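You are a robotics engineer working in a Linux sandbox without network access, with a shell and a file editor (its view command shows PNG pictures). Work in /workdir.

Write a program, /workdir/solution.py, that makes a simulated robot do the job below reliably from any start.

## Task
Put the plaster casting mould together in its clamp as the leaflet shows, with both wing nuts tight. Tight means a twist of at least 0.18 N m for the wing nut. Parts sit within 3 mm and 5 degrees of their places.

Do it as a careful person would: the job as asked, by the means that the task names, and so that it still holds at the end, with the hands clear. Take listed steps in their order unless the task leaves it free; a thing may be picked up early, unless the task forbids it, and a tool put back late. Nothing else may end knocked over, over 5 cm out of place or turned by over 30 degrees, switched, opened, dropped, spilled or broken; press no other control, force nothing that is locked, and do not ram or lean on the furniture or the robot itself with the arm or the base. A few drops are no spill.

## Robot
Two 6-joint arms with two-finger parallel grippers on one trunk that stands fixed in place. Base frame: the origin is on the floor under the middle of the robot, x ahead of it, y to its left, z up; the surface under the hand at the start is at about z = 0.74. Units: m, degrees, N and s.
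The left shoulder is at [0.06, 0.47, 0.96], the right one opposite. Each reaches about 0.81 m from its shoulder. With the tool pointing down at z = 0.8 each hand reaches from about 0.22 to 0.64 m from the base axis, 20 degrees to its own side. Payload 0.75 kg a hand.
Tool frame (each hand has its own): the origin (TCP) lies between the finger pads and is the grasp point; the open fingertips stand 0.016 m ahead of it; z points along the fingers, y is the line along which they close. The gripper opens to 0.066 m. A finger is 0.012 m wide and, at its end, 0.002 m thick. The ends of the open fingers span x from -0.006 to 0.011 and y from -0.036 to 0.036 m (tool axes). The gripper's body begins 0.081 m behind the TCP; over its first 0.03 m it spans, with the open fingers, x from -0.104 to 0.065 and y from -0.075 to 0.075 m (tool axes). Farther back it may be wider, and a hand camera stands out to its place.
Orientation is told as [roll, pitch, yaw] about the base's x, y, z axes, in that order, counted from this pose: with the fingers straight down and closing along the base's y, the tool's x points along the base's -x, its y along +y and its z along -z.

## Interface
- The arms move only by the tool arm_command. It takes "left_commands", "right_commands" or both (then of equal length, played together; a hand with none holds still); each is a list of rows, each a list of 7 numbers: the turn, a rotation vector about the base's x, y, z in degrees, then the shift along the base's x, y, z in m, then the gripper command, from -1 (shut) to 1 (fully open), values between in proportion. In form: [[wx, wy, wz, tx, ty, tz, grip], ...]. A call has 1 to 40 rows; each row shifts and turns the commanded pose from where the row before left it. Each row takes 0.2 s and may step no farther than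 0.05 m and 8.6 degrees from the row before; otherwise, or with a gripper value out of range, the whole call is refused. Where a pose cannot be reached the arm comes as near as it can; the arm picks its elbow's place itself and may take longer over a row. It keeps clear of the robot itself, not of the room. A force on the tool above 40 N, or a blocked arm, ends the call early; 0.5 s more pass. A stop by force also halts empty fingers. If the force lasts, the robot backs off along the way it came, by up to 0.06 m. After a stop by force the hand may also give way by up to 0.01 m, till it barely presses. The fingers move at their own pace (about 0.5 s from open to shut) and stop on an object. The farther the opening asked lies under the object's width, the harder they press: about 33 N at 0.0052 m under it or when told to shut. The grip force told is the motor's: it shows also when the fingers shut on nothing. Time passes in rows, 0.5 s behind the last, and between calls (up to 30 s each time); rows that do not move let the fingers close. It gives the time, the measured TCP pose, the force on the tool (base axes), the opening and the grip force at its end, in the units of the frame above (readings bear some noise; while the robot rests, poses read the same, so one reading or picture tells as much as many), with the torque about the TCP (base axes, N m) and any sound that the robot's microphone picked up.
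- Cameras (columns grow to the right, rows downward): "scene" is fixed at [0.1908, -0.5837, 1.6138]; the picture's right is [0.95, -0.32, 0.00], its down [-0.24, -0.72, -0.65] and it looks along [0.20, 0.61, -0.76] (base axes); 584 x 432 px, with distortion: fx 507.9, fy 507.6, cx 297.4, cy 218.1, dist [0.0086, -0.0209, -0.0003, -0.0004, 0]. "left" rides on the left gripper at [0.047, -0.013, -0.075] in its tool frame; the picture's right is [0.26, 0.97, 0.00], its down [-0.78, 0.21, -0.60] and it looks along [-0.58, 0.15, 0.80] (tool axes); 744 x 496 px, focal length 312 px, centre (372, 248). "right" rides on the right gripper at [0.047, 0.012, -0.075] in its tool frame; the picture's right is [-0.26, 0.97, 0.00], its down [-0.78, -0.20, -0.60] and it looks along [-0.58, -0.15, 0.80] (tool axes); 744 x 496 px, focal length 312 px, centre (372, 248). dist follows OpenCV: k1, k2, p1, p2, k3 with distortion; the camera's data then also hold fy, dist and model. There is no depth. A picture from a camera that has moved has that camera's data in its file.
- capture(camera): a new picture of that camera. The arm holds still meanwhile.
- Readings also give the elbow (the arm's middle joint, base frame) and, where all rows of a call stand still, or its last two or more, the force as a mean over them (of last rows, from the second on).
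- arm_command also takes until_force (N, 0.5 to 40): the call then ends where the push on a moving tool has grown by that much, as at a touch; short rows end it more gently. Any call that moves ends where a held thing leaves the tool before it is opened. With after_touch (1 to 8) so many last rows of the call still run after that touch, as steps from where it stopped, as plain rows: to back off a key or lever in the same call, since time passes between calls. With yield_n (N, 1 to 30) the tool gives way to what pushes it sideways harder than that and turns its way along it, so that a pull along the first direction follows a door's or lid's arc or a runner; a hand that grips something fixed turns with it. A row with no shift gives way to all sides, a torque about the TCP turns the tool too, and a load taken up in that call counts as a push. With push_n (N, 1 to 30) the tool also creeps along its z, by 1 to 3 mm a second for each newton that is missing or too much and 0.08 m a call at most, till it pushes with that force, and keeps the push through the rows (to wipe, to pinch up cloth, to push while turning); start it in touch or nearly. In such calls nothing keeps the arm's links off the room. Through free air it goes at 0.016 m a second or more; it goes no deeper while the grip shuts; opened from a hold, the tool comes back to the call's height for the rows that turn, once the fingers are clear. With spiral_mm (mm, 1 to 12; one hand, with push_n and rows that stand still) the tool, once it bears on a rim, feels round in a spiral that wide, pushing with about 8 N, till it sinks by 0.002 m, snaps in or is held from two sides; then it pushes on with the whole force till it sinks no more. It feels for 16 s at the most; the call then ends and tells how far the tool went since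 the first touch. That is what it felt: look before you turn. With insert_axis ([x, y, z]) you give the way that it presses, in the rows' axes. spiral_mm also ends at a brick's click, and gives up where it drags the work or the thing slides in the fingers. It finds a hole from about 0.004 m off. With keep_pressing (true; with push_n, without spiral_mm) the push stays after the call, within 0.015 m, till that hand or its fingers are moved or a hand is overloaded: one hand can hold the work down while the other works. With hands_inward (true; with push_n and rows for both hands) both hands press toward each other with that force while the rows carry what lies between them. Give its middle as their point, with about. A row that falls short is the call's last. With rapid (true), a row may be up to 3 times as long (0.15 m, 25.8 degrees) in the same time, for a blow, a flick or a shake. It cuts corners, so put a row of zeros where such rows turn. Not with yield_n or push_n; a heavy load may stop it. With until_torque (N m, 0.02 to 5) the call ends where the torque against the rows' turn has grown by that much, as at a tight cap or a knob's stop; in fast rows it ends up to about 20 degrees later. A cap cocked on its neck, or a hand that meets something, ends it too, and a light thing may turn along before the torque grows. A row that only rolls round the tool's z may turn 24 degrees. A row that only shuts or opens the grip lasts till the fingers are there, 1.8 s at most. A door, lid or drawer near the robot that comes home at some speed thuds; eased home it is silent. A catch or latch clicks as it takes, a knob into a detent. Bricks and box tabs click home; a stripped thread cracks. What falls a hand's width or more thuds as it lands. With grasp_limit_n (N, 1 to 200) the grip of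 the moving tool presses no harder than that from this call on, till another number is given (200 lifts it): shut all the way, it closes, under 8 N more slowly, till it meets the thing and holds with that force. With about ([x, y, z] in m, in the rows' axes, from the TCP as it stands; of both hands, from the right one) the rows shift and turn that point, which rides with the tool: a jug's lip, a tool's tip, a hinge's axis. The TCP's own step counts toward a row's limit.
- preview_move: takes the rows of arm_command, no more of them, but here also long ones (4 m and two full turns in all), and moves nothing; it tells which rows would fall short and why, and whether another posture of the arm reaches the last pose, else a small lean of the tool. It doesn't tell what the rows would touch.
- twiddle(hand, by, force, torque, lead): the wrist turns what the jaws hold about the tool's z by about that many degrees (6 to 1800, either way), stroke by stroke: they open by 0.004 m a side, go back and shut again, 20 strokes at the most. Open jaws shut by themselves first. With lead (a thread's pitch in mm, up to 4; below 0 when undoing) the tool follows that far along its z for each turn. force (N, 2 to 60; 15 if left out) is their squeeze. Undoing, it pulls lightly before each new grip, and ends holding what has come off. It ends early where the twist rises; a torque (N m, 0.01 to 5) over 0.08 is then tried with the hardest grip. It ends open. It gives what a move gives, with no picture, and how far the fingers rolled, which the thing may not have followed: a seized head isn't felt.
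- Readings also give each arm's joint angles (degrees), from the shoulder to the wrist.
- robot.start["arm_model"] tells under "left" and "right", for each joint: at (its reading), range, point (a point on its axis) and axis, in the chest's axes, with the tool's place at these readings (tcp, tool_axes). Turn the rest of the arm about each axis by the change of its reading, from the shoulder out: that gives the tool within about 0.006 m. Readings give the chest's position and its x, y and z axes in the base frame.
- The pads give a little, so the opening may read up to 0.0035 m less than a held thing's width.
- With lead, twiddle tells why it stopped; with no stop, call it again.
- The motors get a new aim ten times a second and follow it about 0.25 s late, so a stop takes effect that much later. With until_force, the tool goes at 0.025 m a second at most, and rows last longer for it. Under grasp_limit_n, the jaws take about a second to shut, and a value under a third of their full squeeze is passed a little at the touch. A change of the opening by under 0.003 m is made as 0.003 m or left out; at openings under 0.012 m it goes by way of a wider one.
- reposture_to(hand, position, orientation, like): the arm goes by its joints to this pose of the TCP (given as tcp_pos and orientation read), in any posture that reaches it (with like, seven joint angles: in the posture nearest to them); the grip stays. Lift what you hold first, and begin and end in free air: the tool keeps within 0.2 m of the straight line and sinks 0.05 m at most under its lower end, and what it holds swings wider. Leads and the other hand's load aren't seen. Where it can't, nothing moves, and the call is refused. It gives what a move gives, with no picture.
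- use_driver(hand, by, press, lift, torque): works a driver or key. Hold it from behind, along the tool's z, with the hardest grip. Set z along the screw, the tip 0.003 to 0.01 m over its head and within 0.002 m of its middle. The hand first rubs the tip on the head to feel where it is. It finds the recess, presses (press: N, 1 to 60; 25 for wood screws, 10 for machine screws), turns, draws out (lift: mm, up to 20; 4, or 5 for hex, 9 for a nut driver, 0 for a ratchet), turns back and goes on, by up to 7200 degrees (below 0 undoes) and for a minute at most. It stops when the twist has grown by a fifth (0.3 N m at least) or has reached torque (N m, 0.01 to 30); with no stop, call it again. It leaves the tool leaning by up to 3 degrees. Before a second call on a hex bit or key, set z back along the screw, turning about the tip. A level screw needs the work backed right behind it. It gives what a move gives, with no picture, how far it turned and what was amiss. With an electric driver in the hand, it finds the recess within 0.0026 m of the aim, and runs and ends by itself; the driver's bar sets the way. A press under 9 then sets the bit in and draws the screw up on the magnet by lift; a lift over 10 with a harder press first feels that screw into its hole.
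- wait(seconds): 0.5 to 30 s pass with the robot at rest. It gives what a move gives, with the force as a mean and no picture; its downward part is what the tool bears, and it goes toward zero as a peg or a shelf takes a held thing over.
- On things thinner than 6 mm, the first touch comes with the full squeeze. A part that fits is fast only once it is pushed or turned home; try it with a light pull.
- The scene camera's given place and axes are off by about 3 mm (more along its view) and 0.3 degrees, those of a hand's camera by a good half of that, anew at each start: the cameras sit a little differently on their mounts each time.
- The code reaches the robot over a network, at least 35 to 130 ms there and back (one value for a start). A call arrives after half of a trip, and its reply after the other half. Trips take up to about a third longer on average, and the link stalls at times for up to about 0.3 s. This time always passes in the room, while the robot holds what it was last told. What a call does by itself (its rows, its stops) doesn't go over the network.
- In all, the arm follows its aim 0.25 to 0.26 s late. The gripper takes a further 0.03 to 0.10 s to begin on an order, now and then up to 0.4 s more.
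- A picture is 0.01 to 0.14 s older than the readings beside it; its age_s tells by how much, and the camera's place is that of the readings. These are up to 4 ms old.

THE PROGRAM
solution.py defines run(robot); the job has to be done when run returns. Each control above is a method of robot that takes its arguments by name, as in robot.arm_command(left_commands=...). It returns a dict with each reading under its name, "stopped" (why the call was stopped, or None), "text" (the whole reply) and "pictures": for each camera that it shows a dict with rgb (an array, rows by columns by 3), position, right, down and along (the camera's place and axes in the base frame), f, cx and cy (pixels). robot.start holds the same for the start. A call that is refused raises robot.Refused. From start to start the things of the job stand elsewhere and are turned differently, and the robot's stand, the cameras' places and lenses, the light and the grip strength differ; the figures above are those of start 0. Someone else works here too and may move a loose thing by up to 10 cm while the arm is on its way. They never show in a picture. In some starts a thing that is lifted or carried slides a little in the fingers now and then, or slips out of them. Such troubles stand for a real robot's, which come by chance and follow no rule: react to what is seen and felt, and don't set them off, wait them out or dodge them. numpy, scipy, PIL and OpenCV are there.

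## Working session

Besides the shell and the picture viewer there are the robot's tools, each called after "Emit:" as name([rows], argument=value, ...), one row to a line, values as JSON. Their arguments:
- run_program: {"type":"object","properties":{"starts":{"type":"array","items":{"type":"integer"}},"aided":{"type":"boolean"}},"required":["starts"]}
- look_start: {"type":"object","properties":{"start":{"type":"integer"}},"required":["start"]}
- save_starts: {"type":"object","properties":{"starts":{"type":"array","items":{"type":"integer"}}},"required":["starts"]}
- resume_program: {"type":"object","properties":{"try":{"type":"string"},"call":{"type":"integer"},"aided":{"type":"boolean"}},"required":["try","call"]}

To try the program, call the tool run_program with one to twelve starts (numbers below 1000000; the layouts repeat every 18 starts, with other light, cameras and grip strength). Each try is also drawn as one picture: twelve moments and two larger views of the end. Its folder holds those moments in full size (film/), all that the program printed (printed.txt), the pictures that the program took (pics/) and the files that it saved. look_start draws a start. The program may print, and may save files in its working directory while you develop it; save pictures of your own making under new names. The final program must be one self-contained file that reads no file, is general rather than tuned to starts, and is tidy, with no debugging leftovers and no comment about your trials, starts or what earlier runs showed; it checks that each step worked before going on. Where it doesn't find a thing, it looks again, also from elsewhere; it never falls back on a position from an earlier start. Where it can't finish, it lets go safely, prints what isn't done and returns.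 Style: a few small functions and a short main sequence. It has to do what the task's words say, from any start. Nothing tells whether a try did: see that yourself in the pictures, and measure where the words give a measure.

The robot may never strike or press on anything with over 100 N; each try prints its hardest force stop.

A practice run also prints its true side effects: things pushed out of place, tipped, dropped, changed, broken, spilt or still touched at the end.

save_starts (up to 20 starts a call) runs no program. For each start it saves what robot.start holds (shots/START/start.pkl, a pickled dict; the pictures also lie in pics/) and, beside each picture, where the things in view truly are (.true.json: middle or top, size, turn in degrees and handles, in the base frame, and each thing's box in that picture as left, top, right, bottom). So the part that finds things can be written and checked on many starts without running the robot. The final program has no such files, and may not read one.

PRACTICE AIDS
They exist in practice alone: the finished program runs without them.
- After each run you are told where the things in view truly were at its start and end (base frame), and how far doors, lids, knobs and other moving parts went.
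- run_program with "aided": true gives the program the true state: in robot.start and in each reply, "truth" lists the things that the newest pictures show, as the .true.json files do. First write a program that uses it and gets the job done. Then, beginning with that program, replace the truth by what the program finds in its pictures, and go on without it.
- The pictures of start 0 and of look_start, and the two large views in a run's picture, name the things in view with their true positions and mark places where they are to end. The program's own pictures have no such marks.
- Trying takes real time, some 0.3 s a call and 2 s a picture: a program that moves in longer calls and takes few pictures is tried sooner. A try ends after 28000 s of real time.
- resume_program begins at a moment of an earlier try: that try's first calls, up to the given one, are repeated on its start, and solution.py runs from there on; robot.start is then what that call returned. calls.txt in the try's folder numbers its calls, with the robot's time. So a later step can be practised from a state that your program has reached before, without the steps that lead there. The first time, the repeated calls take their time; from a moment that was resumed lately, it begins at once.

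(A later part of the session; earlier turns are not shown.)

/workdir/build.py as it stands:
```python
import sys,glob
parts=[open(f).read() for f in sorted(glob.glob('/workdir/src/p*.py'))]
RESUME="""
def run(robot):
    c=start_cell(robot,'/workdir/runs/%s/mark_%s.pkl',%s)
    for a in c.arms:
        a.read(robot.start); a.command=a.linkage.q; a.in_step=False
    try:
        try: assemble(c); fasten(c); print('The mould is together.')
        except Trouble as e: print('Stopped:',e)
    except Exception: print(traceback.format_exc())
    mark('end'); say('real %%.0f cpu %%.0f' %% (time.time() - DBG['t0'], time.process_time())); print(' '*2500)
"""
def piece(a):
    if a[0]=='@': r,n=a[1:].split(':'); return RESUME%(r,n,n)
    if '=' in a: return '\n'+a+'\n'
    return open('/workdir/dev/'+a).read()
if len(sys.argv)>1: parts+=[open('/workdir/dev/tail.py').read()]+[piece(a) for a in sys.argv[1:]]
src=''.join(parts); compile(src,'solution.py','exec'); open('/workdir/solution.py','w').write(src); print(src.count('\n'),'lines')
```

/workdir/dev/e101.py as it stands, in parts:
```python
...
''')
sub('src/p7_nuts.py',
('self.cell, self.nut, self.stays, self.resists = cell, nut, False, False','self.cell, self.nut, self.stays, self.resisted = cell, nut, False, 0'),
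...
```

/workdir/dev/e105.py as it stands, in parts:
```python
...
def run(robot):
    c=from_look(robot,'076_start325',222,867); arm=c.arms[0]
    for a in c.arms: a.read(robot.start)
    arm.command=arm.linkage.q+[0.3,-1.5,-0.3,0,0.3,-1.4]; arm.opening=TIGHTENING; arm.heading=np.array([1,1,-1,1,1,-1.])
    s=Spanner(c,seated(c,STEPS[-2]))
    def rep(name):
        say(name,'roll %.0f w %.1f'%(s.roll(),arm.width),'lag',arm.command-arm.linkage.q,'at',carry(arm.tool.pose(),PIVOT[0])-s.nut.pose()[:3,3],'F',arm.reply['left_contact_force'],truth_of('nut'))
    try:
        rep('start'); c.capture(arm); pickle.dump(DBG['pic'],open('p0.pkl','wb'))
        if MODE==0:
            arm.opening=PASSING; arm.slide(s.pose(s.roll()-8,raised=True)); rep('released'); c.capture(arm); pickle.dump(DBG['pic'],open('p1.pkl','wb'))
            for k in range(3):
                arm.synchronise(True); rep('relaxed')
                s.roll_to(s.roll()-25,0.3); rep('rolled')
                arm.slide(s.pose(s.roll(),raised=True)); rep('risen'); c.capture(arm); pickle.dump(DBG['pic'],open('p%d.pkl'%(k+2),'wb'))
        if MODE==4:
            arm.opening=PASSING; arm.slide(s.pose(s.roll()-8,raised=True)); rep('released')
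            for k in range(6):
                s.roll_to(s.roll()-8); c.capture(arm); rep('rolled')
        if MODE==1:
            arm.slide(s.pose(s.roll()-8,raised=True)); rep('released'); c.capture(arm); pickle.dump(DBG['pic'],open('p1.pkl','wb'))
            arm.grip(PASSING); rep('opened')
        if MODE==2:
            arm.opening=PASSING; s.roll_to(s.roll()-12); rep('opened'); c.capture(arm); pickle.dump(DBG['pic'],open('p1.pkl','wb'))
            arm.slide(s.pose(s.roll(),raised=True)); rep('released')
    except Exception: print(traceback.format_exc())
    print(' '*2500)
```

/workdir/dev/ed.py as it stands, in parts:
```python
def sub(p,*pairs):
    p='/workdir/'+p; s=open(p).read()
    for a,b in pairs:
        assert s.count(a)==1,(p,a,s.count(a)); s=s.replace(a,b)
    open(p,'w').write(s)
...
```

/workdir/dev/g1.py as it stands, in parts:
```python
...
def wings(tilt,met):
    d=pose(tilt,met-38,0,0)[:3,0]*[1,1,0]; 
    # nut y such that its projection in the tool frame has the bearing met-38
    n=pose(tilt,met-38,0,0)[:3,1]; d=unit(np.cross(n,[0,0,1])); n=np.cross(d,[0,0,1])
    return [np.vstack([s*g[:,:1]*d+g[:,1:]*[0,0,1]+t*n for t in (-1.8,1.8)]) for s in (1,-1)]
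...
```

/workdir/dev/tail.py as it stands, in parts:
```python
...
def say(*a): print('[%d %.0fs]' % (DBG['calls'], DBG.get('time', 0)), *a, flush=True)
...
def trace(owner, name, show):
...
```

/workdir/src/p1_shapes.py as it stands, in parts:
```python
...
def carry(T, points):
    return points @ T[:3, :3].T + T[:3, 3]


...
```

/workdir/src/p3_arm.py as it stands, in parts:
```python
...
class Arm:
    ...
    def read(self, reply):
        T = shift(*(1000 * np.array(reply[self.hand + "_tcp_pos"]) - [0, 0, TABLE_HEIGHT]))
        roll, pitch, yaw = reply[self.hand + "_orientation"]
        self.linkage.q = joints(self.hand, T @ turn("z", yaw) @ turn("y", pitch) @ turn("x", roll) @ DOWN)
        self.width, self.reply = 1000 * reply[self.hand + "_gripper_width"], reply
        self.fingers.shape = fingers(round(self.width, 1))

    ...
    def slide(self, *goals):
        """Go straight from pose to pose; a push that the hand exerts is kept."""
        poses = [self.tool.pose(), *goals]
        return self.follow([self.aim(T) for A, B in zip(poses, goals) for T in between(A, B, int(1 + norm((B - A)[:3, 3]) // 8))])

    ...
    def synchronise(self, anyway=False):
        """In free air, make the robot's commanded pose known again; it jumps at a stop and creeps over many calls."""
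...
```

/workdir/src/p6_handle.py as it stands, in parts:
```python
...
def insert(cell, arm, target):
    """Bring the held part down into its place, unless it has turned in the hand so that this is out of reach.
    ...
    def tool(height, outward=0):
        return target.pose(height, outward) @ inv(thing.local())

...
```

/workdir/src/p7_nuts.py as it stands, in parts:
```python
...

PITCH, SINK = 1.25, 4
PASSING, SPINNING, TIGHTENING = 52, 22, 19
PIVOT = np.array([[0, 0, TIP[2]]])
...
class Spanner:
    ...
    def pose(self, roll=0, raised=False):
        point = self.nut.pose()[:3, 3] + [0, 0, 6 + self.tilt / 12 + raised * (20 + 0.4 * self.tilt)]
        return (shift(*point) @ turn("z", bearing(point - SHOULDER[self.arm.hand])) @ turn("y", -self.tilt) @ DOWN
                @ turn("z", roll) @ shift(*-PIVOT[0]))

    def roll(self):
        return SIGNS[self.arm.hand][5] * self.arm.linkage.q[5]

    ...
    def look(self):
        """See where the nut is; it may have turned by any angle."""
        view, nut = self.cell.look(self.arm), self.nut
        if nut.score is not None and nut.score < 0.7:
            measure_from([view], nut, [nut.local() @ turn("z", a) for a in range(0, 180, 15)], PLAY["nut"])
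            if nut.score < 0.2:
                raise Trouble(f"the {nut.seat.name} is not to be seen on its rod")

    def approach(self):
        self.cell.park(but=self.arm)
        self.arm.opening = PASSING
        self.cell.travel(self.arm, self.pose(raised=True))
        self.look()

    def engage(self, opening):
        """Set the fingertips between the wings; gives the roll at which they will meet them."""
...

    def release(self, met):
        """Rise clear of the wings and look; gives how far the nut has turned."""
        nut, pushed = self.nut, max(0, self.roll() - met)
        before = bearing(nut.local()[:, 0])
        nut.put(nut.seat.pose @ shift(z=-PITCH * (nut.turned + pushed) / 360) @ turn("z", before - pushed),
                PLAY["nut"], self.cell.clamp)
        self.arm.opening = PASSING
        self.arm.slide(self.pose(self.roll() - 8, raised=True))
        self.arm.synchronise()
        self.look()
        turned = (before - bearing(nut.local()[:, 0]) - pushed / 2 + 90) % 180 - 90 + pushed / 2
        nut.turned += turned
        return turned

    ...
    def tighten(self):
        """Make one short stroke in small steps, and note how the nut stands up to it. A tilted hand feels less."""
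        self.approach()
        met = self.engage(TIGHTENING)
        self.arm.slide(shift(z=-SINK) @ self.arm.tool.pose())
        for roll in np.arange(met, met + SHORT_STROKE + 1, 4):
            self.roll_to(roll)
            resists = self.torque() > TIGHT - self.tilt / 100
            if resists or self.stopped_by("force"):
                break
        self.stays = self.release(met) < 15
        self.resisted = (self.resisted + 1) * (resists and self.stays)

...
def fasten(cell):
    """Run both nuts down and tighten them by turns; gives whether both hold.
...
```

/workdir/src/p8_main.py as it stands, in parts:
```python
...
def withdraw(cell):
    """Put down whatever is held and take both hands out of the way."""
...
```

```bash
cd /workdir; cat dev/ed.py; python - <<'E'
import sys; sys.path.insert(0,'dev')
from ed import *
sub('src/p7_nuts.py',
("PITCH, SINK = 1.25, 4\n","PITCH, SINK, WING_TOP = 1.25, 4, 17\n"),
('''    def release(self, met):
        """Rise clear of the wings and look; gives how far the nut has turned."""
''','''    def rise(self):
        """Leave the wings. A fingertip may be wedged between one and the rod; it comes free as the hand rolls back."""
        self.arm.opening = PASSING
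        for _ in range(6):
            self.arm.slide(self.pose(self.roll() - 8, raised=True))
            wedged = carry(inv(self.nut.pose()) @ self.arm.tool.pose(), PIVOT[0])[2] < WING_TOP
            self.arm.synchronise(anyway=wedged)
            if not wedged:
                return

    def release(self, met):
        """Let go of the nut and look; gives how far it has turned."""
'''),
('''        self.arm.opening = PASSING
        self.arm.slide(self.pose(self.roll() - 8, raised=True))
        self.arm.synchronise()
        self.look()
''','''        self.rise()
        self.look()
'''),
("self.stays = self.release(met) < 15","self.stays = -5 < self.release(met) < 15"))
p='dev/e105.py'; s=open(p).read()
s=s.replace("        if MODE==1:","""        if MODE==5:
            trace(Arm,'slide',lambda o,n,t,a,*g: rep('slid') or '')
            s.release(-52); rep('released'); say(fasten(c)); withdraw(c)
        if MODE==1:""")
open(p,'w').write(s)
E
python build.py e105.py MODE=5; grep -n '"nut"' src/p1_shapes.py
```

```text
def sub(p,*pairs):
    p='/workdir/'+p; s=open(p).read()
    for a,b in pairs:
        assert s.count(a)==1,(p,a,s.count(a)); s=s.replace(a,b)
    open(p,'w').write(s)
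def cut(p,a,b,new):
    p='/workdir/'+p; s=open(p).read(); i=s.index(a); j=s.index(b,i) if b else len(s); open(p,'w').write(s[:i]+new+s[j:])
2081 lines
192:    "nut": Shape(
```

Emit:
resume_program(try="076_start325", call=867, aided=true)

```text
start 325: the program ran to its end; ended at 1836 s after 62 calls; force stops 0; side effects: none; picture: runs/081_start325/film.png
truly, at the start (base frame, m): mould foot middle [0.481, 0.252, 0.754], turned 154.0 degrees; mould side middle [0.579, -0.138, 0.775], turned -86.0 degrees; mould side middle [0.432, -0.034, 0.775], turned 154.0 degrees; mould side middle [0.567, -0.354, 0.775], turned 164.0 degrees; mould side middle [0.323, -0.118, 0.775], turned -125.0 degrees; pouring collar middle [0.476, 0.444, 0.751], turned 51.0 degrees; clamp bar middle [0.661, 0.426, 0.746], turned 56.0 degrees; wing nut middle [0.597, -0.271, 0.75], turned 16.0 degrees; wing nut middle [0.445, 0.037, 0.75], turned 45.0 degrees
truly, at the end (base frame, m): mould foot middle [0.586, 0.049, 0.772], turned 90.0 degrees; mould side middle [0.556, 0.049, 0.807], turned -89.0 degrees; mould side middle [0.616, 0.049, 0.807], turned 90.0 degrees; mould side middle [0.586, 0.019, 0.807], turned 0.0 degrees; mould side middle [0.585, 0.08, 0.807], turned -180.0 degrees; pouring collar middle [0.585, 0.05, 0.847], turned -90.0 degrees; clamp bar middle [0.585, 0.051, 0.864], turned -90.0 degrees; wing nut middle [0.585, -0.035, 0.88], turned -132.0 degrees; wing nut middle [0.585, 0.135, 0.88], turned 62.0 degrees
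```

```bash
cd /workdir; cp old/tidy/solution_075.py solution.py; cut -c1-220 runs/081_start325/printed.txt | grep -v "^ *$" | grep -v "look\|MARK" | head -120
```

```text
[867 0s] start roll -26 w 20.4 lag [ 0.3 -1.5 -0.3  0.   0.3 -1.4] at [ 4.9  5.5 12.3] F [2.0, -1.3, -1.7] []
[869 1747s] slid roll -32 w 51.1 lag [ 1.9 -1.7 -3.5  0.9  0.8  0.8] at [ 3.3 21.8 11.4] F [-11.6, 11.3, -18.2] [(140, -124.0, 0), (140, 58.0, 0)]
[871 1749s] slid roll -39 w 49.7 lag [ 1.7 -1.7 -1.6  0.6 -1.1  1. ] at [ 0.9 21.2 10.7] F [-19.2, 16.8, -8.9] [(140, -124.0, 0), (140, 63.0, 0)]
[873 1752s] slid roll -47 w 51.6 lag [ 0.1 -1.8 -1.  -0.1 -0.   0.3] at [-4.5  0.1 14.6] F [4.0, -2.6, -1.2] [(140, -124.0, 0), (140, 67.0, 0)]
[875 1754s] slid roll -55 w 51.6 lag [-0.2 -2.5 -0.5  0.  -0.2  0.2] at [-3.3 -0.4 17.1] F [0.0, -1.1, -4.0] [(140, -124.0, 0), (140, 67.0, 0)]
[876 1754s] REL met -52 gap -0.04 yaw 156 turned -9 count 2155 [(124, -91.0, 0), (140, -124.0, 0), (140, 67.0, 0)]
[876 1754s] released roll -55 w 51.6 lag [-0.2 -2.3 -0.8  0.1 -0.1  0.3] at [-3.8 -0.6 16.9] F [0.0, -1.1, -4.0] [(140, -124.0, 0), (140, 67.0, 0)]
[879 1759s] SPANNER left wing nut left tilt 13 gap 0.05 count 2155
[884 1772s] SPANNER right wing nut right tilt 28 gap -0.29 count 2417
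[889 1784s] SPANNER left wing nut left tilt 13 gap 0.10 count 2155
[891 1786s] SPANNER left wing nut left tilt 13 gap 0.15 count 2155
[893 1789s] slid roll -100 w 51.6 lag [-0.1 -1.9 -0.9 -0.   0.4  0.5] at [ 1.3 -0.   8.5] F [10.9, -7.2, 0.1] [(140, -124.0, 0), (140, 67.0, 0)]
[894 1790s]   settle 2 calls miss [ 0.  -0.8  1.4] max 0.9 q [ 31.  53.  38.   3.  77. 100.]
[896 1792s] slid roll -100 w 18.7 lag [-0.1 -0.4 -1.2  0.1  0.4  0.1] at [0.2 0.9 2.6] F [3.3, -2.3, 2.1] [(140, -124.0, 0), (140, 67.0, 0)]
[897 1793s] roll -62 T 0.22 w 20.9 lag [ 0.1 -0.7 -0.6  0.1  0.7 -0.9] at [3.8 1.2 3.1]
[898 1794s] roll -58 T 0.28 w 21.1 lag [ 0.2 -0.7 -0.6  0.1  0.9 -0.9] at [4.7 1.5 3.2]
[899 1795s] roll -54 T 0.44 w 21.6 lag [ 0.3 -0.8 -0.4 -0.1  1.  -0.9] at [5.6 1.3 3.3]
[900 1796s] roll -51 T 0.55 w 22.3 lag [ 0.3 -0.8 -0.4 -0.1  1.1 -1.3] at [5.9 1.5 3.6]
[901 1797s] roll -47 T 0.57 w 22.6 lag [ 0.3 -0.7 -0.7 -0.1  1.4 -1.5] at [6.1 1.1 3.7]
[902 1798s] slid roll -53 w 52.6 lag [ 0.4 -0.4 -2.   0.   0.7  0.3] at [-5.8  0.9 28.3] F [-9.1, 6.1, -1.9] [(140, -124.0, 0), (140, 61.0, 0)]
[903 1798s] REL met -61 gap -0.04 yaw 151 turned 6 count 2161 [(124, -91.0, 0), (140, -124.0, 0), (140, 61.0, 0)]
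[908 1811s] SPANNER right wing nut right tilt 28 gap -0.27 count 2417
[910 1814s] slid roll -0 w 52.6 lag [ 0.8 -0.8 -0.3 -0.1  0.2 -0.1] at [-411.8  102.8  216.9] F [2.1, -2.6, 2.7] [(140, -124.0, 0), (140, 61.0, 0)]
[910 1814s]   settle 1 calls miss [-0.7  0.  -1.5] max 0.9 q [ 39.  56.  36.   2.  61. -18.]
[912 1816s] slid roll -0 w 52.6 lag [ 0.8 -0.8 -0.3 -0.1  0.2 -0.1] at [-411.8  102.8  216.9] F [2.1, -2.6, 2.7] [(140, -124.0, 0), (140, 61.0, 0)]
[913 1816s] roll 19 T 0.06 w 19.0 lag [-0.4 -2.1  0.4  0.1 -0.7  0.5] at [1.1 0.7 9.6]
[914 1817s] roll 23 T 0.06 w 19.0 lag [-0.3 -2.  -0.1 -0.2 -0.3  0.5] at [0.7 0.2 7.6]
[915 1818s] roll 27 T 0.08 w 19.4 lag [-0.2 -1.9 -0.4 -0.1 -0.1  0.4] at [ 1.3 -0.3  7.9]
[916 1819s] roll 31 T 0.12 w 19.9 lag [-0.2 -1.6 -0.9  0.   0.3  0.6] at [ 1.4 -0.6  7.8]
[917 1820s] roll 35 T 0.17 w 20.4 lag [-0.1 -1.8 -0.4 -0.3 -0.2  0.5] at [ 1.5 -1.1  8.4]
[918 1821s] roll 39 T 0.23 w 20.6 lag [-0.2 -1.7 -0.4 -0.  -0.3  0.6] at [ 1.2 -1.3  8.7]
[919 1822s] roll 43 T 0.23 w 21.1 lag [-0.2 -1.7 -0.4  0.  -0.3  0.6] at [ 1.  -1.4  8.7]
[920 1823s] roll 47 T 0.15 w 21.1 lag [-0.2 -1.8 -0.   0.  -1.3  0.5] at [-0.3 -2.3  9.4]
[921 1824s] roll 51 T 0.25 w 21.1 lag [-0.1 -1.6 -0.4 -0.1 -1.   0.6] at [-0.  -2.9  9.4]
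[922 1824s] roll 55 T 0.08 w 20.9 lag [-0.1 -1.6 -0.2  0.1 -1.2  0.4] at [ 0.4 -3.9  9.9]
[923 1825s] roll 58 T 0.25 w 21.1 lag [ 0.  -1.5 -0.6 -0.1 -0.9  0.9] at [ 0.9 -4.4  9.8]
[924 1826s] roll 63 T 0.14 w 21.1 lag [ 0.  -1.3 -0.9  0.  -0.6  0.6] at [ 1.5 -4.9  9.6]
[925 1827s] roll 67 T 0.10 w 21.1 lag [ 0.1 -1.3 -1.1 -0.  -0.5  0.1] at [ 2.  -5.6  9.3]
[926 1828s] roll 71 T 0.08 w 21.1 lag [ 0.2 -1.2 -1.2  0.  -0.4  0.4] at [ 2.4 -6.4  9.2]
[927 1830s] slid roll -0 w 52.6 lag [ 0.8 -0.8 -0.3 -0.1  0.2 -0.1] at [-411.8  102.8  216.9] F [2.1, -2.6, 2.7] [(140, -132.0, 0), (140, 62.0, 0)]
[928 1830s] REL met 19 gap -0.61 yaw 139 turned 7 count 2424 [(124, -90.0, 0), (140, -132.0, 0), (140, 62.0, 0)]
[928 1830s] True
```

```bash
cd /workdir; sed -n '60,215p' src/p1_shapes.py
```

```text
def upright(T):
    """The nearest pose that stands on the table."""
    return shift(*T[:2, 3]) @ turn("z", bearing([T[0, 0] + T[1, 1], T[1, 0] - T[0, 1]]))


def lever(points):
    """How points move under a small twist about the origin."""
    swing = np.radians(np.cross(np.eye(3), points[..., None, :])).swapaxes(-1, -2)
    return np.concatenate([np.broadcast_to(np.eye(3), swing.shape), swing], -1)


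def adjoint(T):
    """Takes a small twist in the frame T to one about the origin."""
    R = T[:3, :3]
    return np.block([[R, -lever(T[:3, 3])[:, 3:] @ R], [np.zeros((3, 3)), R]])


DOWN = turn("y", 180)


# ---------------------------------------------------------------- shapes

class Block:
    """A convex solid between two polygons, less its holes."""

    def __init__(self, low, high, stuff=None, holes=()):
        self.low, self.high = low, high = np.array(low, float), np.array(high, float)
        self.stuff, self.holes = stuff, holes
        caps = [np.cross(p, np.roll(p, -1, 0)).sum(0) for p in (low, high)]
        normals = unit(np.vstack([np.cross(np.roll(low, -1, 0) - low, high - low), *caps]))
        on = np.vstack([low, low[0], high[0]])
        self.normals = normals * np.sign(((on - (low + high).mean(0) / 2) * normals).sum(1))[:, None]
        self.offsets = (self.normals * on).sum(1)

    def gap(self, points):
        """Roughly how far points lie outside the solid."""
        outside = (points @ self.normals.T - self.offsets).max(-1)
        return np.max([outside] + [-hole.gap(points) for hole in self.holes], 0)

    def span(self, origin, rays, grow=0.0):
        """Where rays enter and leave the solid, and the normals there."""
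        slope = rays @ self.normals.T
        slope[np.abs(slope) < 1e-9] = 1e-9
        t = (self.offsets + grow - self.normals @ origin) / slope
        enter, leave = np.where(slope < 0, t, -1e4), np.where(slope > 0, t, 1e4)
        return enter.max(1), leave.min(1), self.normals[enter.argmax(1)], self.normals[leave.argmin(1)]

    def edges(self, step):
        """Rows of point, direction and, on a curved wall, the normals on either side."""
        k = len(self.low)
        pair = np.c_[self.normals[:k], np.roll(self.normals[:k], 1, 0)]
        curved = (pair[:, :3] * pair[:, 3:]).sum(1, keepdims=True) > 0.9
        start = np.vstack([self.low, self.high, self.low])
        along = np.vstack([np.roll(self.low, -1, 0), np.roll(self.high, -1, 0), self.high]) - start
        counts = np.maximum(1, np.round(norm(along, axis=1) / step)).astype(int)
        i = np.repeat(np.arange(3 * k), counts)
        share = np.concatenate([(np.arange(n) + 0.5) / n for n in counts])[:, None]
        return np.c_[start[i] + share * along[i], unit(along)[i], np.vstack([0 * pair, 0 * pair, pair * curved])[i]]


class Shape:
    """Blocks, with points along their edges. A block of no material only marks room to keep out of."""

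    def __init__(self, *blocks, step=3.0):
        self.blocks, self.step = blocks, step
        rows = [(b, np.vstack([c.edges(step) for c in (b, *b.holes)])) for b in blocks if b.stuff is not None]
        self.edges = np.vstack([e[b.gap(e[:, :3]) < 0.03] for b, e in rows])
        self.points = self.edges[:, :3]
        self.centre = (self.points.min(0) + self.points.max(0)) / 2
        self.radius = norm(self.points - self.centre, axis=1).max() + step
        (x0, y0, z0), (x1, y1, _) = self.points.min(0), self.points.max(0)
        self.sole = np.array(rect(x0, x1, y0, y1, z0))

    def gap(self, points):
        points = points[norm(points - self.centre, axis=1) < self.radius + 30]
        return min(block.gap(points).min(initial=30) for block in self.blocks)


def clearance(shape, T, other, other_T):
    """Roughly the least distance between two shapes, up to 30 mm."""
    if norm(carry(T, shape.centre) - carry(other_T, other.centre)) > shape.radius + other.radius + 30:
        return 30
    between = inv(T) @ other_T
    return min(shape.gap(carry(between, other.points)), other.gap(carry(inv(between), shape.points)))


def rect(x0, x1, y0, y1, z):
    return [[x1, y0, z], [x1, y1, z], [x0, y1, z], [x0, y0, z]]


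def box(x0, x1, y0, y1, z0, z1, stuff=BLACK, holes=()):
    return Block(rect(x0, x1, y0, y1, z0), rect(x0, x1, y0, y1, z1), stuff, holes)


def square(a, b, z0, z1, stuff=None, holes=()):
    return Block(rect(-a, a, -a, a, z0), rect(-b, b, -b, b, z1), stuff, holes)


def cone(r0, r1, z0, z1, stuff=None, holes=(), x=0, y=0, n=32):
    a = np.arange(n) * 2 * np.pi / n
    low, high = (np.c_[x + r * np.cos(a), y + r * np.sin(a), np.full(n, z)] for r, z in ((r0, z0), (r1, z1)))
    return Block(low, high, stuff, holes)


def mitred(inner, outer, z):
    return [(outer, outer, z), (-outer, outer, z), (-inner, inner, z), (inner, inner, z)]


BOARD_TOP, FOOT_FLOOR, SIDE_HEIGHT, RECESS, COLLAR_HEIGHT, BAR_HEIGHT = 18, 14, 70, 6, 22, 12
ROD_Y, ROD_TOP = 85, 145
CAVITY = cone(22, 31, 0, SIDE_HEIGHT)
WING = np.array([(9.8, 1), (14.4, 5.4), (19.6, 11.5), (19.4, 16.3), (18.5, 18.4), (15.8, 20.3), (10.8, 18.6), (7.1, 10.7)])
SHAPES = {
    "clamp": Shape(
        box(-78, 78, -115.2, 115.2, 0, 16.7, PINE),
        Block(rect(-78, 78, -115.2, 115.2, 16.7), rect(-76.7, 76.7, -113.9, 113.9, BOARD_TOP), PINE),
        square(67.7, 67.7, BOARD_TOP, 23.5, TEAK, [square(57, 57, BOARD_TOP, 22), square(57, 58.7, 22, 23.5)]),
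        *[cone(3.6, 3.6, 24.8, ROD_TOP - 0.5, STEEL, y=y, n=24) for y in (ROD_Y, -ROD_Y)],
        *[cone(7.3, 7.3, BOARD_TOP, 24.8, STEEL, y=y, n=6) for y in (ROD_Y, -ROD_Y)], step=4),
    "leaflet": Shape(
        Block(rect(0, 2, -210, 210, 0), rect(148, 150, -210, 210, 257), PLASTER),
        Block(rect(0, 200, -210, 210, 0), rect(148, 200, -210, 210, 257)), step=10),
    "foot": Shape(
        square(56, 56, 0, 19.8, PLASTER, [square(45.5, 45.5, FOOT_FLOOR, 18), square(45.5, 47.5, 18, 19.8)]),
        cone(20.8, 20.8, FOOT_FLOOR, 27, PLASTER), cone(20.8, 19, 27, 29, PLASTER)),
    "side": Shape(
        Block(mitred(15.56, 44.8, 0), mitred(21.83, 44.8, 68.9), PLASTER, [CAVITY]),
        Block(mitred(21.83, 44.8, 68.9), mitred(21.93, 43.8, SIDE_HEIGHT), PLASTER, [CAVITY])),
    "collar": Shape(square(56, 56, 0, COLLAR_HEIGHT, PLASTER, [
        square(47.5, 45.5, 0, 2), square(45.5, 45.5, 2, RECESS), cone(30, 34, RECESS, COLLAR_HEIGHT)])),
    "bar": Shape(box(-24.9, 24.9, -103, 103, 0, BAR_HEIGHT, TEAK, [
        cone(14.9, 14.9, 0, BAR_HEIGHT), *[cone(4.6, 4.6, 0, BAR_HEIGHT, y=y, n=16) for y in (ROD_Y, -ROD_Y)]])),
    "nut": Shape(
        cone(9.6, 7.6, 0, 10.6, SHADE, [cone(4.4, 4.4, 0, 10.6, n=16)], n=24),
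        *[Block(*(np.c_[np.full(len(WING), x), s * WING[:, 0], WING[:, 1]] for x in (-1.8, 1.8)), SHADE)
          for s in (1, -1)], step=2),
}
TABLE_AND_TRUNK = [(Shape(box(-500, 1500, -1500, 1500, -50, 0, TABLE), box(-500, 178, -1500, 1500, 0, 140), step=1000), np.eye(4))]
FOREARM_SHAPE = Shape(box(0, 190, -22, 22, -15, 15), box(190, 320, -38, 38, -22, 22), step=8)
FINGER = [(16.4, -1.6, 8.3, 0.2, 1.7), (-30, -17.7, 17.6, 4.5, 22), (-75, -29, 26.6, 8.7, 27)]


@lru_cache(None)
def fingers(width):
    """Both fingers in the tool's frame, from the tips back."""
    outlines = [[rect(x0, x1, s * (width / 2 + inner), s * (width / 2 + outer), z)
                 for z, x0, x1, inner, outer in FINGER] for s in (1, -1)]
    return Shape(*[Block(a, b, BLACK) for finger in outlines for a, b in zip(finger, finger[1:])])


@lru_cache(None)
def gripper(width, hand):
    """The fingers with the gripper's body, its cameras and the wrist."""
    camera = -12 if hand == "left" else 12
    return Shape(*fingers(width).blocks, box(-30, 25, -76, 76, -105, -75), box(-104, -35, -22, 22, -128, -82),
                 box(25, 62, camera - 11, camera + 11, -100, -66), cone(33, 33, -215, -105, n=8), step=6)
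```

```bash
cd /workdir; cat src/p2_vision.py
```

```text
# ---------------------------------------------------------------- what is known, and how well

STATES = 120
FIRM = np.zeros(6)


def tipped(T):
    return T[2, 2] < 0.5


def flat(spread, angle):
    return np.array([spread, spread, 0, 0, 0, angle])


def loose(spread, angle):
    return np.repeat([spread, angle], 3)


class Belief:
    """One Gaussian over the errors of all frames."""

    def __init__(self):
        self.mean, self.cov, self.used = np.zeros(STATES), np.zeros((STATES, STATES)), 0

    def claim(self):
        self.used += 6
        return slice(self.used - 6, self.used)

    def restart(self, i, doubt):
        self.mean[i] = self.cov[i] = self.cov[:, i] = 0
        self.cov[i, i] = np.diag(np.square(doubt))


class Frame:
    """An uncertain pose, relative to a parent frame or to the table."""

    def __init__(self, belief):
        self.belief, self.i, self.anchor, self.parent = belief, belief.claim(), None, None

    def put(self, pose, doubt, parent=None):
        self.anchor, self.parent = pose, parent
        self.belief.restart(self.i, doubt)
        return self

    def drift(self, doubt, about=np.eye(4)):
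        root = adjoint(about) * doubt
        self.belief.cov[self.i, self.i] += root @ root.T

    def rattle(self, play, kept=0.85):
        """Forget a share of what was learnt about a frame that has only so much play."""
        self.belief.mean[self.i] *= kept
        self.belief.cov[self.i] *= kept
        self.belief.cov[:, self.i] *= kept
        self.drift(play * np.sqrt(1 - kept ** 2))

    def local(self):
        return self.anchor @ twist(self.belief.mean[self.i])

    def pose(self):
        return self.parent.pose() @ self.local() if self.parent else self.local()

    def sway(self):
        """The frame's twist for a change of each state."""
        sway = self.parent.sway() if self.parent else np.zeros((6, STATES))
        sway[:, self.i] += adjoint(self.pose())
        return sway


class Thing(Frame):
    def __init__(self, belief, kind):
        super().__init__(belief)
        self.kind, self.shape = kind, SHAPES.get(kind)
        self.lost, self.fell, self.score, self.seat, self.origin = True, False, None, None, None
        self.failures, self.regrasps, self.turned = Counter(), 0, 0

    def middle(self):
        return carry(self.pose(), self.shape.centre)

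    def nudge(self, spread, angle, perched=False):
        """It may have slid and turned. A tipped nut may lie askew, and so may a part that is perched on another."""
        T = self.pose()
        rise, slope = (9, 10) if perched else (0.1 * angle, angle) if self.kind == "nut" and tipped(T) else (0, 0)
        self.drift(np.array([spread, spread, rise, slope, slope, angle]), inv(T) @ shift(*self.middle()))
        return self

    def lay(self, T, *doubt):
        return self.put(T, FIRM).nudge(*doubt)

    def lose(self):
        """It has fallen: it is somewhere below, and may have tipped over."""
        self.lay(shift(*(self.middle() - self.shape.centre)[:2]), 20, 20)
        self.lost, self.fell, self.score, self.seat = True, True, None, None


# ---------------------------------------------------------------- pictures

def ramp(x, middle, width):
    return np.clip((x - middle) / width + 0.5, 0, 1)


def classify(rgb):
    """For each pixel, how much it looks like each material; the table sets the white balance."""
    log = np.log(cv2.GaussianBlur(rgb, (0, 0), 0.6) + 8)
    red, blue, light = log[..., 0] - log[..., 1], log[..., 2] - log[..., 1], log[..., 1]
    table = (red + blue < -0.14) & (red < -0.04) & (light > 3.9)
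    usual = [np.median(c[table]) for c in (red, blue, light)] if table.mean() > 0.01 else (-0.14, -0.12, 5.0)
    red, blue, light = red - usual[0], blue - usual[1], light - usual[2]
    lit, green = ramp(light, -0.95, 0.4), 1 - ramp(red, 0.07, 0.07)
    wood = ramp(red - blue, 0.26, 0.16) * ramp(red, 0.12, 0.08)
    teak = np.maximum(ramp(red + 0.35 * blue, 0.33, 0.1), ramp(-light, 0.75, 0.3) * ramp(red - blue, 0.55, 0.2))
    grey = (1 - wood) * (1 - green)
    steel = (1 - wood) * np.maximum((1 - green) * ramp(light, -0.3, 0.3), ramp(light, 0.3, 0.2))
    shade = 1 - ramp(light, -0.3, 0.3)
    return np.dstack([green * lit, grey * ramp(light, -0.5, 0.4), wood * (1 - teak) * lit,
                      wood * teak * ramp(light, -1.6, 0.4), steel, shade, (1 - lit) * (1 - wood),
                      np.full_like(lit, 0.5)]).astype(np.float32)


def camera_pose(picture):
    u, _, v = np.linalg.svd(np.array([picture["right"], picture["down"], picture["along"]]).T)
    T = shift(*(1000 * np.array(picture["position"]) - [0, 0, TABLE_HEIGHT]))
    T[:3, :3] = u @ v
    return T


def sample(image, pixels):
    pixels = pixels.astype(np.float32)
    return cv2.remap(image, pixels[..., 0], pixels[..., 1], cv2.INTER_LINEAR, borderMode=cv2.BORDER_REPLICATE)


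def cast(bodies, origin, rays):
    """What each ray meets first: its distance, normal, material and body."""
    n = len(rays)
    depth = -origin[2] / np.minimum(rays[:, 2], -0.05)
    normal, who = np.tile([0.0, 0.0, 1.0], (n, 1)), np.full(n, -1)
    stuff = np.where(np.abs(origin[0] + rays[:, 0] * depth - 600) < 380, TABLE, ROOM)
    for k, (shape, T) in enumerate(bodies):
        start, local = carry(inv(T), origin), rays @ T[:3, :3]
        near = np.flatnonzero(norm(np.cross(shape.centre - start, local), axis=1) < shape.radius)
        for block in (b for b in shape.blocks if len(near) and b.stuff is not None):
            enter, leave, facing, _ = block.span(start, local[near])
            hit = (0 < enter) & (enter < np.minimum(leave, depth[near]))
            i, enter, leave, facing = near[hit], enter[hit], leave[hit], facing[hit]
            spans = [hole.span(start, local[i], 0.02) for hole in block.holes]
            for into, out, _, wall in spans + spans[-2::-1]:
                through = (into <= enter) & (enter < out)
                enter[through], facing[through] = out[through], -wall[through]
            hit = enter < np.minimum(leave, depth[i])
            i = i[hit]
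            depth[i], normal[i], stuff[i], who[i] = enter[hit], facing[hit] @ T[:3, :3].T, block.stuff, k
    stuff[(stuff == SHADE) & (normal[:, 2] > 0.7)] = STEEL
    return depth, normal, stuff, who


class View:
    """A picture with its camera and the things that may show in it."""

    def __init__(self, picture, camera, things):
        self.camera, self.things, self.leads = camera, things, []
        self.rgb = picture["rgb"].astype(np.float32)
        self.stuff = stuff = classify(self.rgb)
        self.blurred = lru_cache(5)(lambda blur: cv2.GaussianBlur(stuff, (0, 0), blur / 2.5))
        self.size = np.array(self.rgb.shape[1::-1])
        self.focal = np.array([picture["f"], picture.get("fy", picture["f"])])
        self.centre, self.dist = np.array([picture["cx"], picture["cy"]]), picture.get("dist", np.zeros(5))

    def known(self):
        return [thing for thing in self.things if thing.anchor is not None]

    def bodies(self):
        return [(thing.shape, thing.pose()) for thing in self.known()]

    def project(self, points):
        local = carry(inv(self.camera.pose()), points)
        xy = local[..., :2] / np.maximum(local[..., 2:], 1)
        r2 = np.minimum((xy * xy).sum(-1, keepdims=True), 1.5)
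        return self.centre + self.focal * xy * (1 + self.dist[0] * r2 + self.dist[1] * r2 * r2)

    def rays(self, pixels):
        return unit(np.c_[(pixels - self.centre) / self.focal, np.ones(len(pixels))]) @ self.camera.pose()[:3, :3].T

    def contains(self, pixels):
        return ((pixels > 3) & (pixels < self.size - 4)).all(-1)

    def at(self, pixels):
        x, y = np.moveaxis(np.clip(pixels.round().astype(int), 0, self.size - 1), -1, 0)
        return y, x


class Outline:
    """The edges of a thing that a view should show, with the materials on either side."""

    def __init__(self, view, thing, most=400):
        T, eye = thing.pose(), view.camera.pose()[:3, 3]
        edges = thing.shape.edges
        local = edges[:, :3] - carry(inv(T), eye)
        edges = edges[(edges[:, 6:9] * local).sum(1) * (edges[:, 9:] * local).sum(1) <= 0]
        edges = edges[view.contains(view.project(carry(T, edges[:, :3])))]
        stride = 1 + len(edges) // (3 * most)
        edges = edges[::stride]
        points, along = carry(T, edges[:, :3]), edges[:, 3:6] @ T[:3, :3].T
        distance, rays = norm(points - eye, axis=1), unit(points - eye)
        across, pixel = unit(np.cross(along, rays)), 1 / view.focal[0]
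        beside = unit(rays + np.stack([-across, across]) * pixel)
        met = cast(view.bodies(), eye, beside.reshape(-1, 3))
        depth, normal, stuff, who = (m.reshape(2, len(points), *m.shape[1:]) for m in met)
        off = ((eye + beside * depth[..., None] - points) * normal).sum(-1)
        slack, curved = 2 + 6 * pixel * distance, edges[:, 6:].any(1)
        on = (np.abs(off) < 0.1 + (0.3 + 3 * curved) * pixel * distance) & (np.abs(depth - distance) < slack * (1 + 2 * curved))
        crease = on.all(0) & (((normal[1] - normal[0]) * across).sum(1) < 0)
        step = ((normal[0] * normal[1]).sum(1) < 0.85) | (np.abs(depth[0] - depth[1]) > 2 + slack)
        shows = ((on & (who == view.known().index(thing))).any(0) & (on | (depth > distance)).all(0)
                 & ((stuff[0] != stuff[1]) | (step & ~crease & (stuff[0] != BLACK))))
        self.view, self.thing, self.points, self.sides = view, thing, points[shows], stuff[:, shows]
        self.lengths = stride * thing.shape.step * norm(np.cross(along, rays), axis=1)[shows]
        self.rise = (normal[1, :, 2] - normal[0, :, 2])[shows]
        self.pixels = view.project(self.points)
        self.motion = np.stack([view.project(self.points + e / 100) - self.pixels for e in np.eye(3)], -1) * 100
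        tangent, outward = (np.einsum("nij,nj->ni", self.motion, v[shows]) for v in (along, across))
        self.normals = unit(outward - unit(tangent) * (unit(tangent) * outward).sum(1, keepdims=True))
        self.contour = (self.sides[0] != self.sides[1]) & (self.sides != ROOM).all(0)

    def jacobian(self):
        return self.motion @ lever(self.points) @ (self.thing.sway() - self.view.camera.sway())

    def match(self, reach):
        """How far along its normal each edge really lies, and how sure that is."""
        if not len(self.points):
            return np.zeros(0), np.zeros(0)
        t = np.arange(-2 * int(2.5 * reach + 4), 2 * int(2.5 * reach + 4) + 1) / 2
        line = self.pixels[:, None] + self.normals[:, None] * t[:, None]
        tangent = (self.normals[:, ::-1] * [1, -1])[:, None]
        colour = sum(sample(self.view.rgb, line + s * tangent) for s in (-1.2, 0, 1.2)) / 3
        change = np.roll(colour, -2, 1) - np.roll(colour, 2, 1)
        strength, stuff, k = norm(change, axis=2) / 1.73, sample(self.view.stuff, line), np.arange(len(line))
        sure = strength ** 2 / (strength ** 2 + 64) * (strength + 30) / (strength + 60)
        for side, roll in zip(self.sides, (4, -4)):
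            black = stuff[..., BLACK] * ~np.isin(side, (BLACK, SHADE))[:, None]
            sure *= np.roll((0.05 + stuff[k, :, side]) * (1 - 0.9 * black), roll, 1)
        shaded = (self.sides[0] == self.sides[1]) & (np.abs(self.rise) > 0.5) & (self.thing.kind != "side")
        shaded_wrongly = shaded[:, None] & (change.sum(2) * self.rise[:, None] < 0)
        peak = (strength >= np.roll(strength, 1, 1)) & (strength > np.roll(strength, -1, 1)) & (np.abs(t) < t[-1] - 2)
        sure *= peak * np.where(shaded_wrongly, 0.1, 1)
        j = (sure * np.exp(-0.5 * (t / reach) ** 2)).argmax(1).clip(1, len(t) - 2)
        a, b, c = (strength[k, j + d] for d in (-1, 0, 1))
        return t[j] + np.clip(0.25 * (a - c) / np.minimum(a - 2 * b + c, -1e-6), -0.5, 0.5), sure[k, j]

    def contrast(self, moves, blur):
        """For each trial move of the pixels, how well the contour parts the right materials."""
        stuff = self.view.blurred(blur)
        (a, b), normals = self.sides[:, self.contour], self.normals[self.contour]
        pixels = (self.pixels + moves)[:, self.contour]
        before, behind = self.view.at(pixels - blur * normals), self.view.at(pixels + blur * normals)
        right, wrong = (stuff[(*before, i)] * stuff[(*behind, j)] for i, j in ((a, b), (b, a)))
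        return (right - wrong).sum(1) / (len(a) + 10)


def lock_on(view, thing, cov):
    """Move the states, within the doubt cov, till the thing's contour lies on its picture."""
    random, belief = np.random.default_rng(0), thing.belief
    values, vectors = np.linalg.eigh(cov)
    root = vectors * np.sqrt(np.maximum(values, 0))
    for _ in range(8):
        outline = Outline(view, thing, 100)
        if outline.contour.sum() < 10:
            return
        jacobian = outline.jacobian()
        spread = np.sqrt(np.square(np.einsum("ni,nij->nj", outline.normals, jacobian) @ root).sum(1).mean())
        if spread < 1.5:
            return
        trials = random.normal(size=(1000, STATES)) @ root.T
        moves = (trials @ jacobian.reshape(-1, STATES).T).reshape(len(trials), -1, 2)
        best = np.argsort(-outline.contrast(moves, int(np.clip(spread / 2, 1, 12))))[:10]
        belief.mean += trials[best].mean(0)
        root = root * 0.55


def refine(view, thing, mean, cov, reaches=(4, 3, 2, 1.5, 1.2)):
    """Fit the states to the thing's edges and to what was believed before; gives the doubt that is left."""
    for reach in reaches:
        outline = Outline(view, thing)
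        offset, sure = outline.match(reach)
        weight = sure * (sure > 0.1) / (1 + (offset / (0.6 * reach)) ** 2) ** 2
        weight *= 4 / max(1, weight.sum() / 50)
        slope = np.einsum("ni,nij->nj", outline.normals, outline.jacobian())
        left = np.linalg.solve(np.eye(STATES) + cov @ slope.T @ (slope * weight[:, None]), cov)
        thing.belief.mean = mean + left @ slope.T @ (weight * (offset + slope @ (thing.belief.mean - mean)))
    return (left + left.T) / 2


def mismatch(view, thing, outline):
    """The share of a thing's picture that shows bare table, or plaster where the table should show through a hole."""
    T, eye = thing.pose(), view.camera.pose()[:3, 3]
    pixels = np.random.default_rng(0).uniform(outline.pixels.min(0), outline.pixels.max(0), (800, 2))
    rays, seen = view.rays(pixels), view.stuff[view.at(pixels)]
    _, _, expected, who = cast(view.bodies(), eye, rays)
    enter, leave, _, _ = thing.shape.blocks[0].span(carry(inv(T), eye), rays @ T[:3, :3])
    inside = (who == view.known().index(thing)) & (expected != SHADE) & (expected != STEEL)
    return (seen[inside, TABLE].sum() + seen[(enter < leave) & (expected == TABLE), PLASTER].sum()) / (inside.sum() + 20)


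def borne_out(view, thing):
    """A thing's outline, how well the picture shows each of its edges, and which of them no hand hides."""
    outline = Outline(view, thing)
    dark = np.array([view.stuff[(*view.at(outline.pixels + s * outline.normals), BLACK)] > 0.5 for s in (-3, 3)])
    offset, sure = outline.match(1.5)
    tolerance = 1 + 0.5 * view.focal[0] / norm(thing.middle() - view.camera.pose()[:3, 3])
    return outline, ramp(sure, 0.15, 0.2) * (np.abs(offset) < tolerance), ~dark.all(0) & ~(dark & (outline.sides == TABLE)).any(0)


def agreement(view, thing, share=0.25, inner=False):
    """From 0 to 1, how well the picture bears out a thing's contour or its inner edges; None if too little shows."""
    outline, shown, clear = borne_out(view, thing)
    for counts in [clear & (outline.contour != inner)] + [clear] * (thing.parent is not None):
        if counts.sum() >= 15 and outline.lengths[counts].sum() >= share * 4 * thing.shape.radius:
            return shown[counts].mean() * np.clip(1.12 - 3 * mismatch(view, thing, outline), 0, 1)
    return None


def evidence(view, thing):
    """The length of a thing's edges that a picture shows, less what speaks against them; it ranks rival poses."""
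    outline, shown, clear = borne_out(view, thing)
    if not clear.any():
        return 0
    return outline.lengths[clear] @ (shown[clear] - 0.35) - 10 * thing.shape.radius * mismatch(view, thing, outline)


TRUSTED = 0.5


def fit(view, thing):
    """Move the states so that a thing fits its picture; gives the doubt that would be left."""
    mean, cov = thing.belief.mean.copy(), thing.belief.cov
    lock_on(view, thing, cov)
    return refine(view, thing, mean, cov)


def measure(view, thing):
    """Learn from a thing's edges, unless they disagree with the picture; gives the agreement."""
    belief = thing.belief
    if agreement(view, thing, share=0.1) is None:
        return None
    mean = belief.mean.copy()
    left = fit(view, thing)
    score = agreement(view, thing)
    if (score or 0) >= TRUSTED:
        belief.cov = left
    else:
        belief.mean = mean
    return score


def measure_from(views, thing, poses, doubt, about=np.eye(4)):
    """Fit a thing afresh from several poses in its parent's frame; gives whether a clearly better fit was found and kept."""
    belief = thing.belief
    mean, cov, now = belief.mean, belief.cov, sum(evidence(view, thing) for view in views)
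    fits = [(now + 0.1 * abs(now) + 0.15 * thing.shape.radius, thing.anchor, mean, cov)]
    for T in poses:
        belief.mean, belief.cov = mean.copy(), cov.copy()
        thing.put(T, FIRM, thing.parent).drift(doubt, about)
        for view in views:
            belief.cov = fit(view, thing)
        fits.append((sum(evidence(view, thing) for view in views), thing.anchor, belief.mean, belief.cov))
    _, thing.anchor, belief.mean, belief.cov = max(fits, key=lambda f: f[0])
    thing.score = max(agreement(view, thing) or 0 for view in views)
    return belief.mean is not mean


WORK_AREA = np.array([(220, -700), (820, 750)])
SYMMETRY = {"clamp": 180, "leaflet": 360, "foot": 90, "side": 360, "collar": 90, "bar": 180, "nut": 180}
NEEDED = {"clamp": 0.55, "leaflet": 0.55, "foot": 0.75, "side": 0.75, "collar": 0.62, "bar": 0.75, "nut": 0.75}
INNER_SLACK = {"foot": 0.15, "collar": 0.45}  # Only their inner edges tell these two apart.
FALLEN = {"side": [shift(z=44.8) @ turn("x", -90), shift(z=-15.5) @ turn("x", 95.1),
                   turn("y", 45) @ turn("x", 90), turn("y", -45) @ turn("x", 90)],
          "nut": [shift(z=11.8) @ turn("y", 120), shift(z=9.4) @ turn("y", 100.7)]}
Lead = namedtuple("Lead", "score kind place")


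def unexplained(view, shape, height, perched):
    """Spots at a height where a shape's material shows and no known thing does, with their areas."""
    eye, stuff = view.camera.pose()[:3, 3], shape.blocks[0].stuff
    shows = view.stuff[..., stuff] > 0.5
    if shape is SHAPES["nut"] and not perched:
        _, blobs, stats, _ = cv2.connectedComponentsWithStats(shows.astype(np.uint8))
        shows &= stats[blobs, cv2.CC_STAT_AREA] < (50 * view.focal[0] / eye[2]) ** 2
    pixels = 2 * np.argwhere(shows[::2, ::2])[:, ::-1]
    rays = view.rays(pixels)
    distance = (height - eye[2]) / np.minimum(rays[:, 2], -0.01)
    spots, areas = eye[:2] + rays[:, :2] * distance[:, None], (2 * distance / view.focal[0]) ** 2
    keep = np.flatnonzero(((spots > WORK_AREA[0]) & (spots < WORK_AREA[1])).all(1))
    _, _, expected, who = cast(view.bodies(), eye, rays[keep])
    keep = keep[(who < 0) | perched & (expected != stuff) & (expected != BLACK)]
    return spots[keep], areas[keep]


def support(view, shape, T):
    """How far a shape at T is from the nearest thing that could bear it."""
    return min(clearance(shape, T, t.shape, t.pose()) for t in view.known() if t.kind not in ("fingers", "leaflet"))


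def guesses(view, thing, rest, perched):
    """Likely poses of a thing that rests in a certain way, the best first."""
    shape, eye, centre = thing.shape, view.camera.pose()[:3, 3], carry(rest, thing.shape.centre)
    cell = np.clip(1.2 * shape.radius, 40, 100)
    spots, areas = unexplained(view, shape, centre[2], perched)
    cells, index = np.unique(spots // cell, axis=0, return_inverse=True)
    middles = (cells[np.bincount(index.ravel(), areas, len(cells)) > 0.04 * cell ** 2] + 0.5) * cell
    middles = [m for m in middles if not perched or support(view, shape, shift(*m - centre[:2]) @ rest) < 25]
    steps = np.linspace(-0.6 * cell, 0.6 * cell, 25)
    grid = np.array([(x, y, 0) for x in steps for y in steps])
    yaws = range(0, 360 if tipped(rest) else SYMMETRY[thing.kind], 10)
    yaws = range(-18, 19, 3) if thing.kind in ("clamp", "leaflet") else yaws
    found = []
    for middle, yaw in product(middles, yaws):
        blur = int(np.clip(0.06 * cell * view.focal[0] / norm(np.r_[middle, 0] - eye), 1, 12))
        T = shift(*middle) @ turn("z", yaw) @ shift(*-centre[:2]) @ rest
        outline = Outline(view, thing.put(T, FIRM), 60)
        scores = outline.contrast(np.einsum("nij,gj->gni", outline.motion, grid), blur)
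        found.append((scores.max(), shift(*grid[scores.argmax()]) @ T))
    thing.anchor, kept = None, []
    for score, T in sorted(found, key=lambda f: -f[0]):
        if score > 0.2 and sum(norm(carry(T, shape.centre) - carry(K, shape.centre)) < cell / 3 for K in kept) < 3:
            kept.append(T)
    return kept[:12 if perched else 24]


def try_pose(view, thing, T, perched):
    """Fit a thing alone, from a guess; gives how well it agrees, and its pose. Its edges have to pin it down."""
    belief = thing.belief
    for _ in range(1 + perched):
        T = thing.lay(T, 0.1 * thing.shape.radius, 6, perched).pose()
        own = np.zeros((STATES, STATES))
        own[thing.i, thing.i] = belief.cov[thing.i, thing.i]
        mean = belief.mean.copy()
        lock_on(view, thing, own if perched else own / 4)
        left = refine(view, thing, mean, own, (3, 2, 1.2))
        pinned = np.trace(np.linalg.pinv(own[thing.i, thing.i], 1e-8) @ left[thing.i, thing.i]) < 0.7
        score, T = pinned * (agreement(view, thing, share=0.5) or 0), thing.pose()
    if thing.kind in INNER_SLACK:
        score = min(score, (agreement(view, thing, inner=True) or 0) + INNER_SLACK[thing.kind])
    thing.anchor = None
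    return score, T


def possible(view, shape, T, perched):
    """Whether a shape can be at T: within the work area, in no other thing, and if it is perched, on one."""
    centre = carry(T, shape.centre)
    if perched and (support(view, shape, T) > 6 or carry(T, shape.points)[:, 2].min() < -6):
        return False
    return (shape is SHAPES["leaflet"] or centre[0] < WORK_AREA[1, 0]) and all(
        clearance(shape, T, other, at) > -3 - 4 * perched and norm(centre - carry(at, other.centre)) > 10 + 8 * (other is shape)
        for other, at in view.bodies())


def ledges(view):
    """The heights at which a fallen part may be perched: low on the clamp or on another part, or on top of the mould."""
    tops = {round(carry(t.pose(), t.shape.points)[:, 2].max()) for t in view.known() if t.seat and t.kind != "nut"}
    return [12] + [top for top in sorted(tops) if top > max(tops) - 20 and top + 1 not in tops]


def search(view, things):
    """Find lost things of one kind, and note near misses as leads. Those that stay lost keep the place where they were.

    A fallen part may have tipped over or be perched. Only a close look can confirm where a part has got to.
    """
    if not things:
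        return
    first, before = things[0], [(t, None if t.anchor is None else t.pose()) for t in things]
    fell, eye = any(thing.fell for thing in things), view.camera.pose()[:3, 3]
    moved = fell or any(T is not None for _, T in before)
    for thing in things:
        thing.put(None, FIRM)
    for perched in [False] + [True] * bool(fell and view.camera.parent):
        rests = [shift(z=z) @ rest for z in (ledges(view) if perched else [0]) * bool(before)
                 for rest in [np.eye(4)] + FALLEN.get(first.kind, []) * fell]
        spare = before[0][0] if before else first
        fits = [try_pose(view, spare, T, perched) for rest in rests for T in guesses(view, spare, rest, perched)]
        for score, T in sorted(fits, key=lambda f: -f[0]):
            if before and possible(view, first.shape, T, perched):
                place = carry(T, first.shape.centre)
                if score <= NEEDED[first.kind] or moved and norm(place - eye) > 400:
                    view.leads.append(Lead(score, first.kind, place))
                    continue
                before.sort(key=lambda b: 150 if b[1] is None else norm((b[1] - T)[:3, 3]))
                thing = before.pop(0)[0].lay(T, 20, 4, perched)
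                thing.lost = thing.fell = False
                thing.score = score if first.kind == "leaflet" else measure(view, thing)
    for thing, T in before:
        if T is not None:
            thing.lay(T, 6, 4)
```

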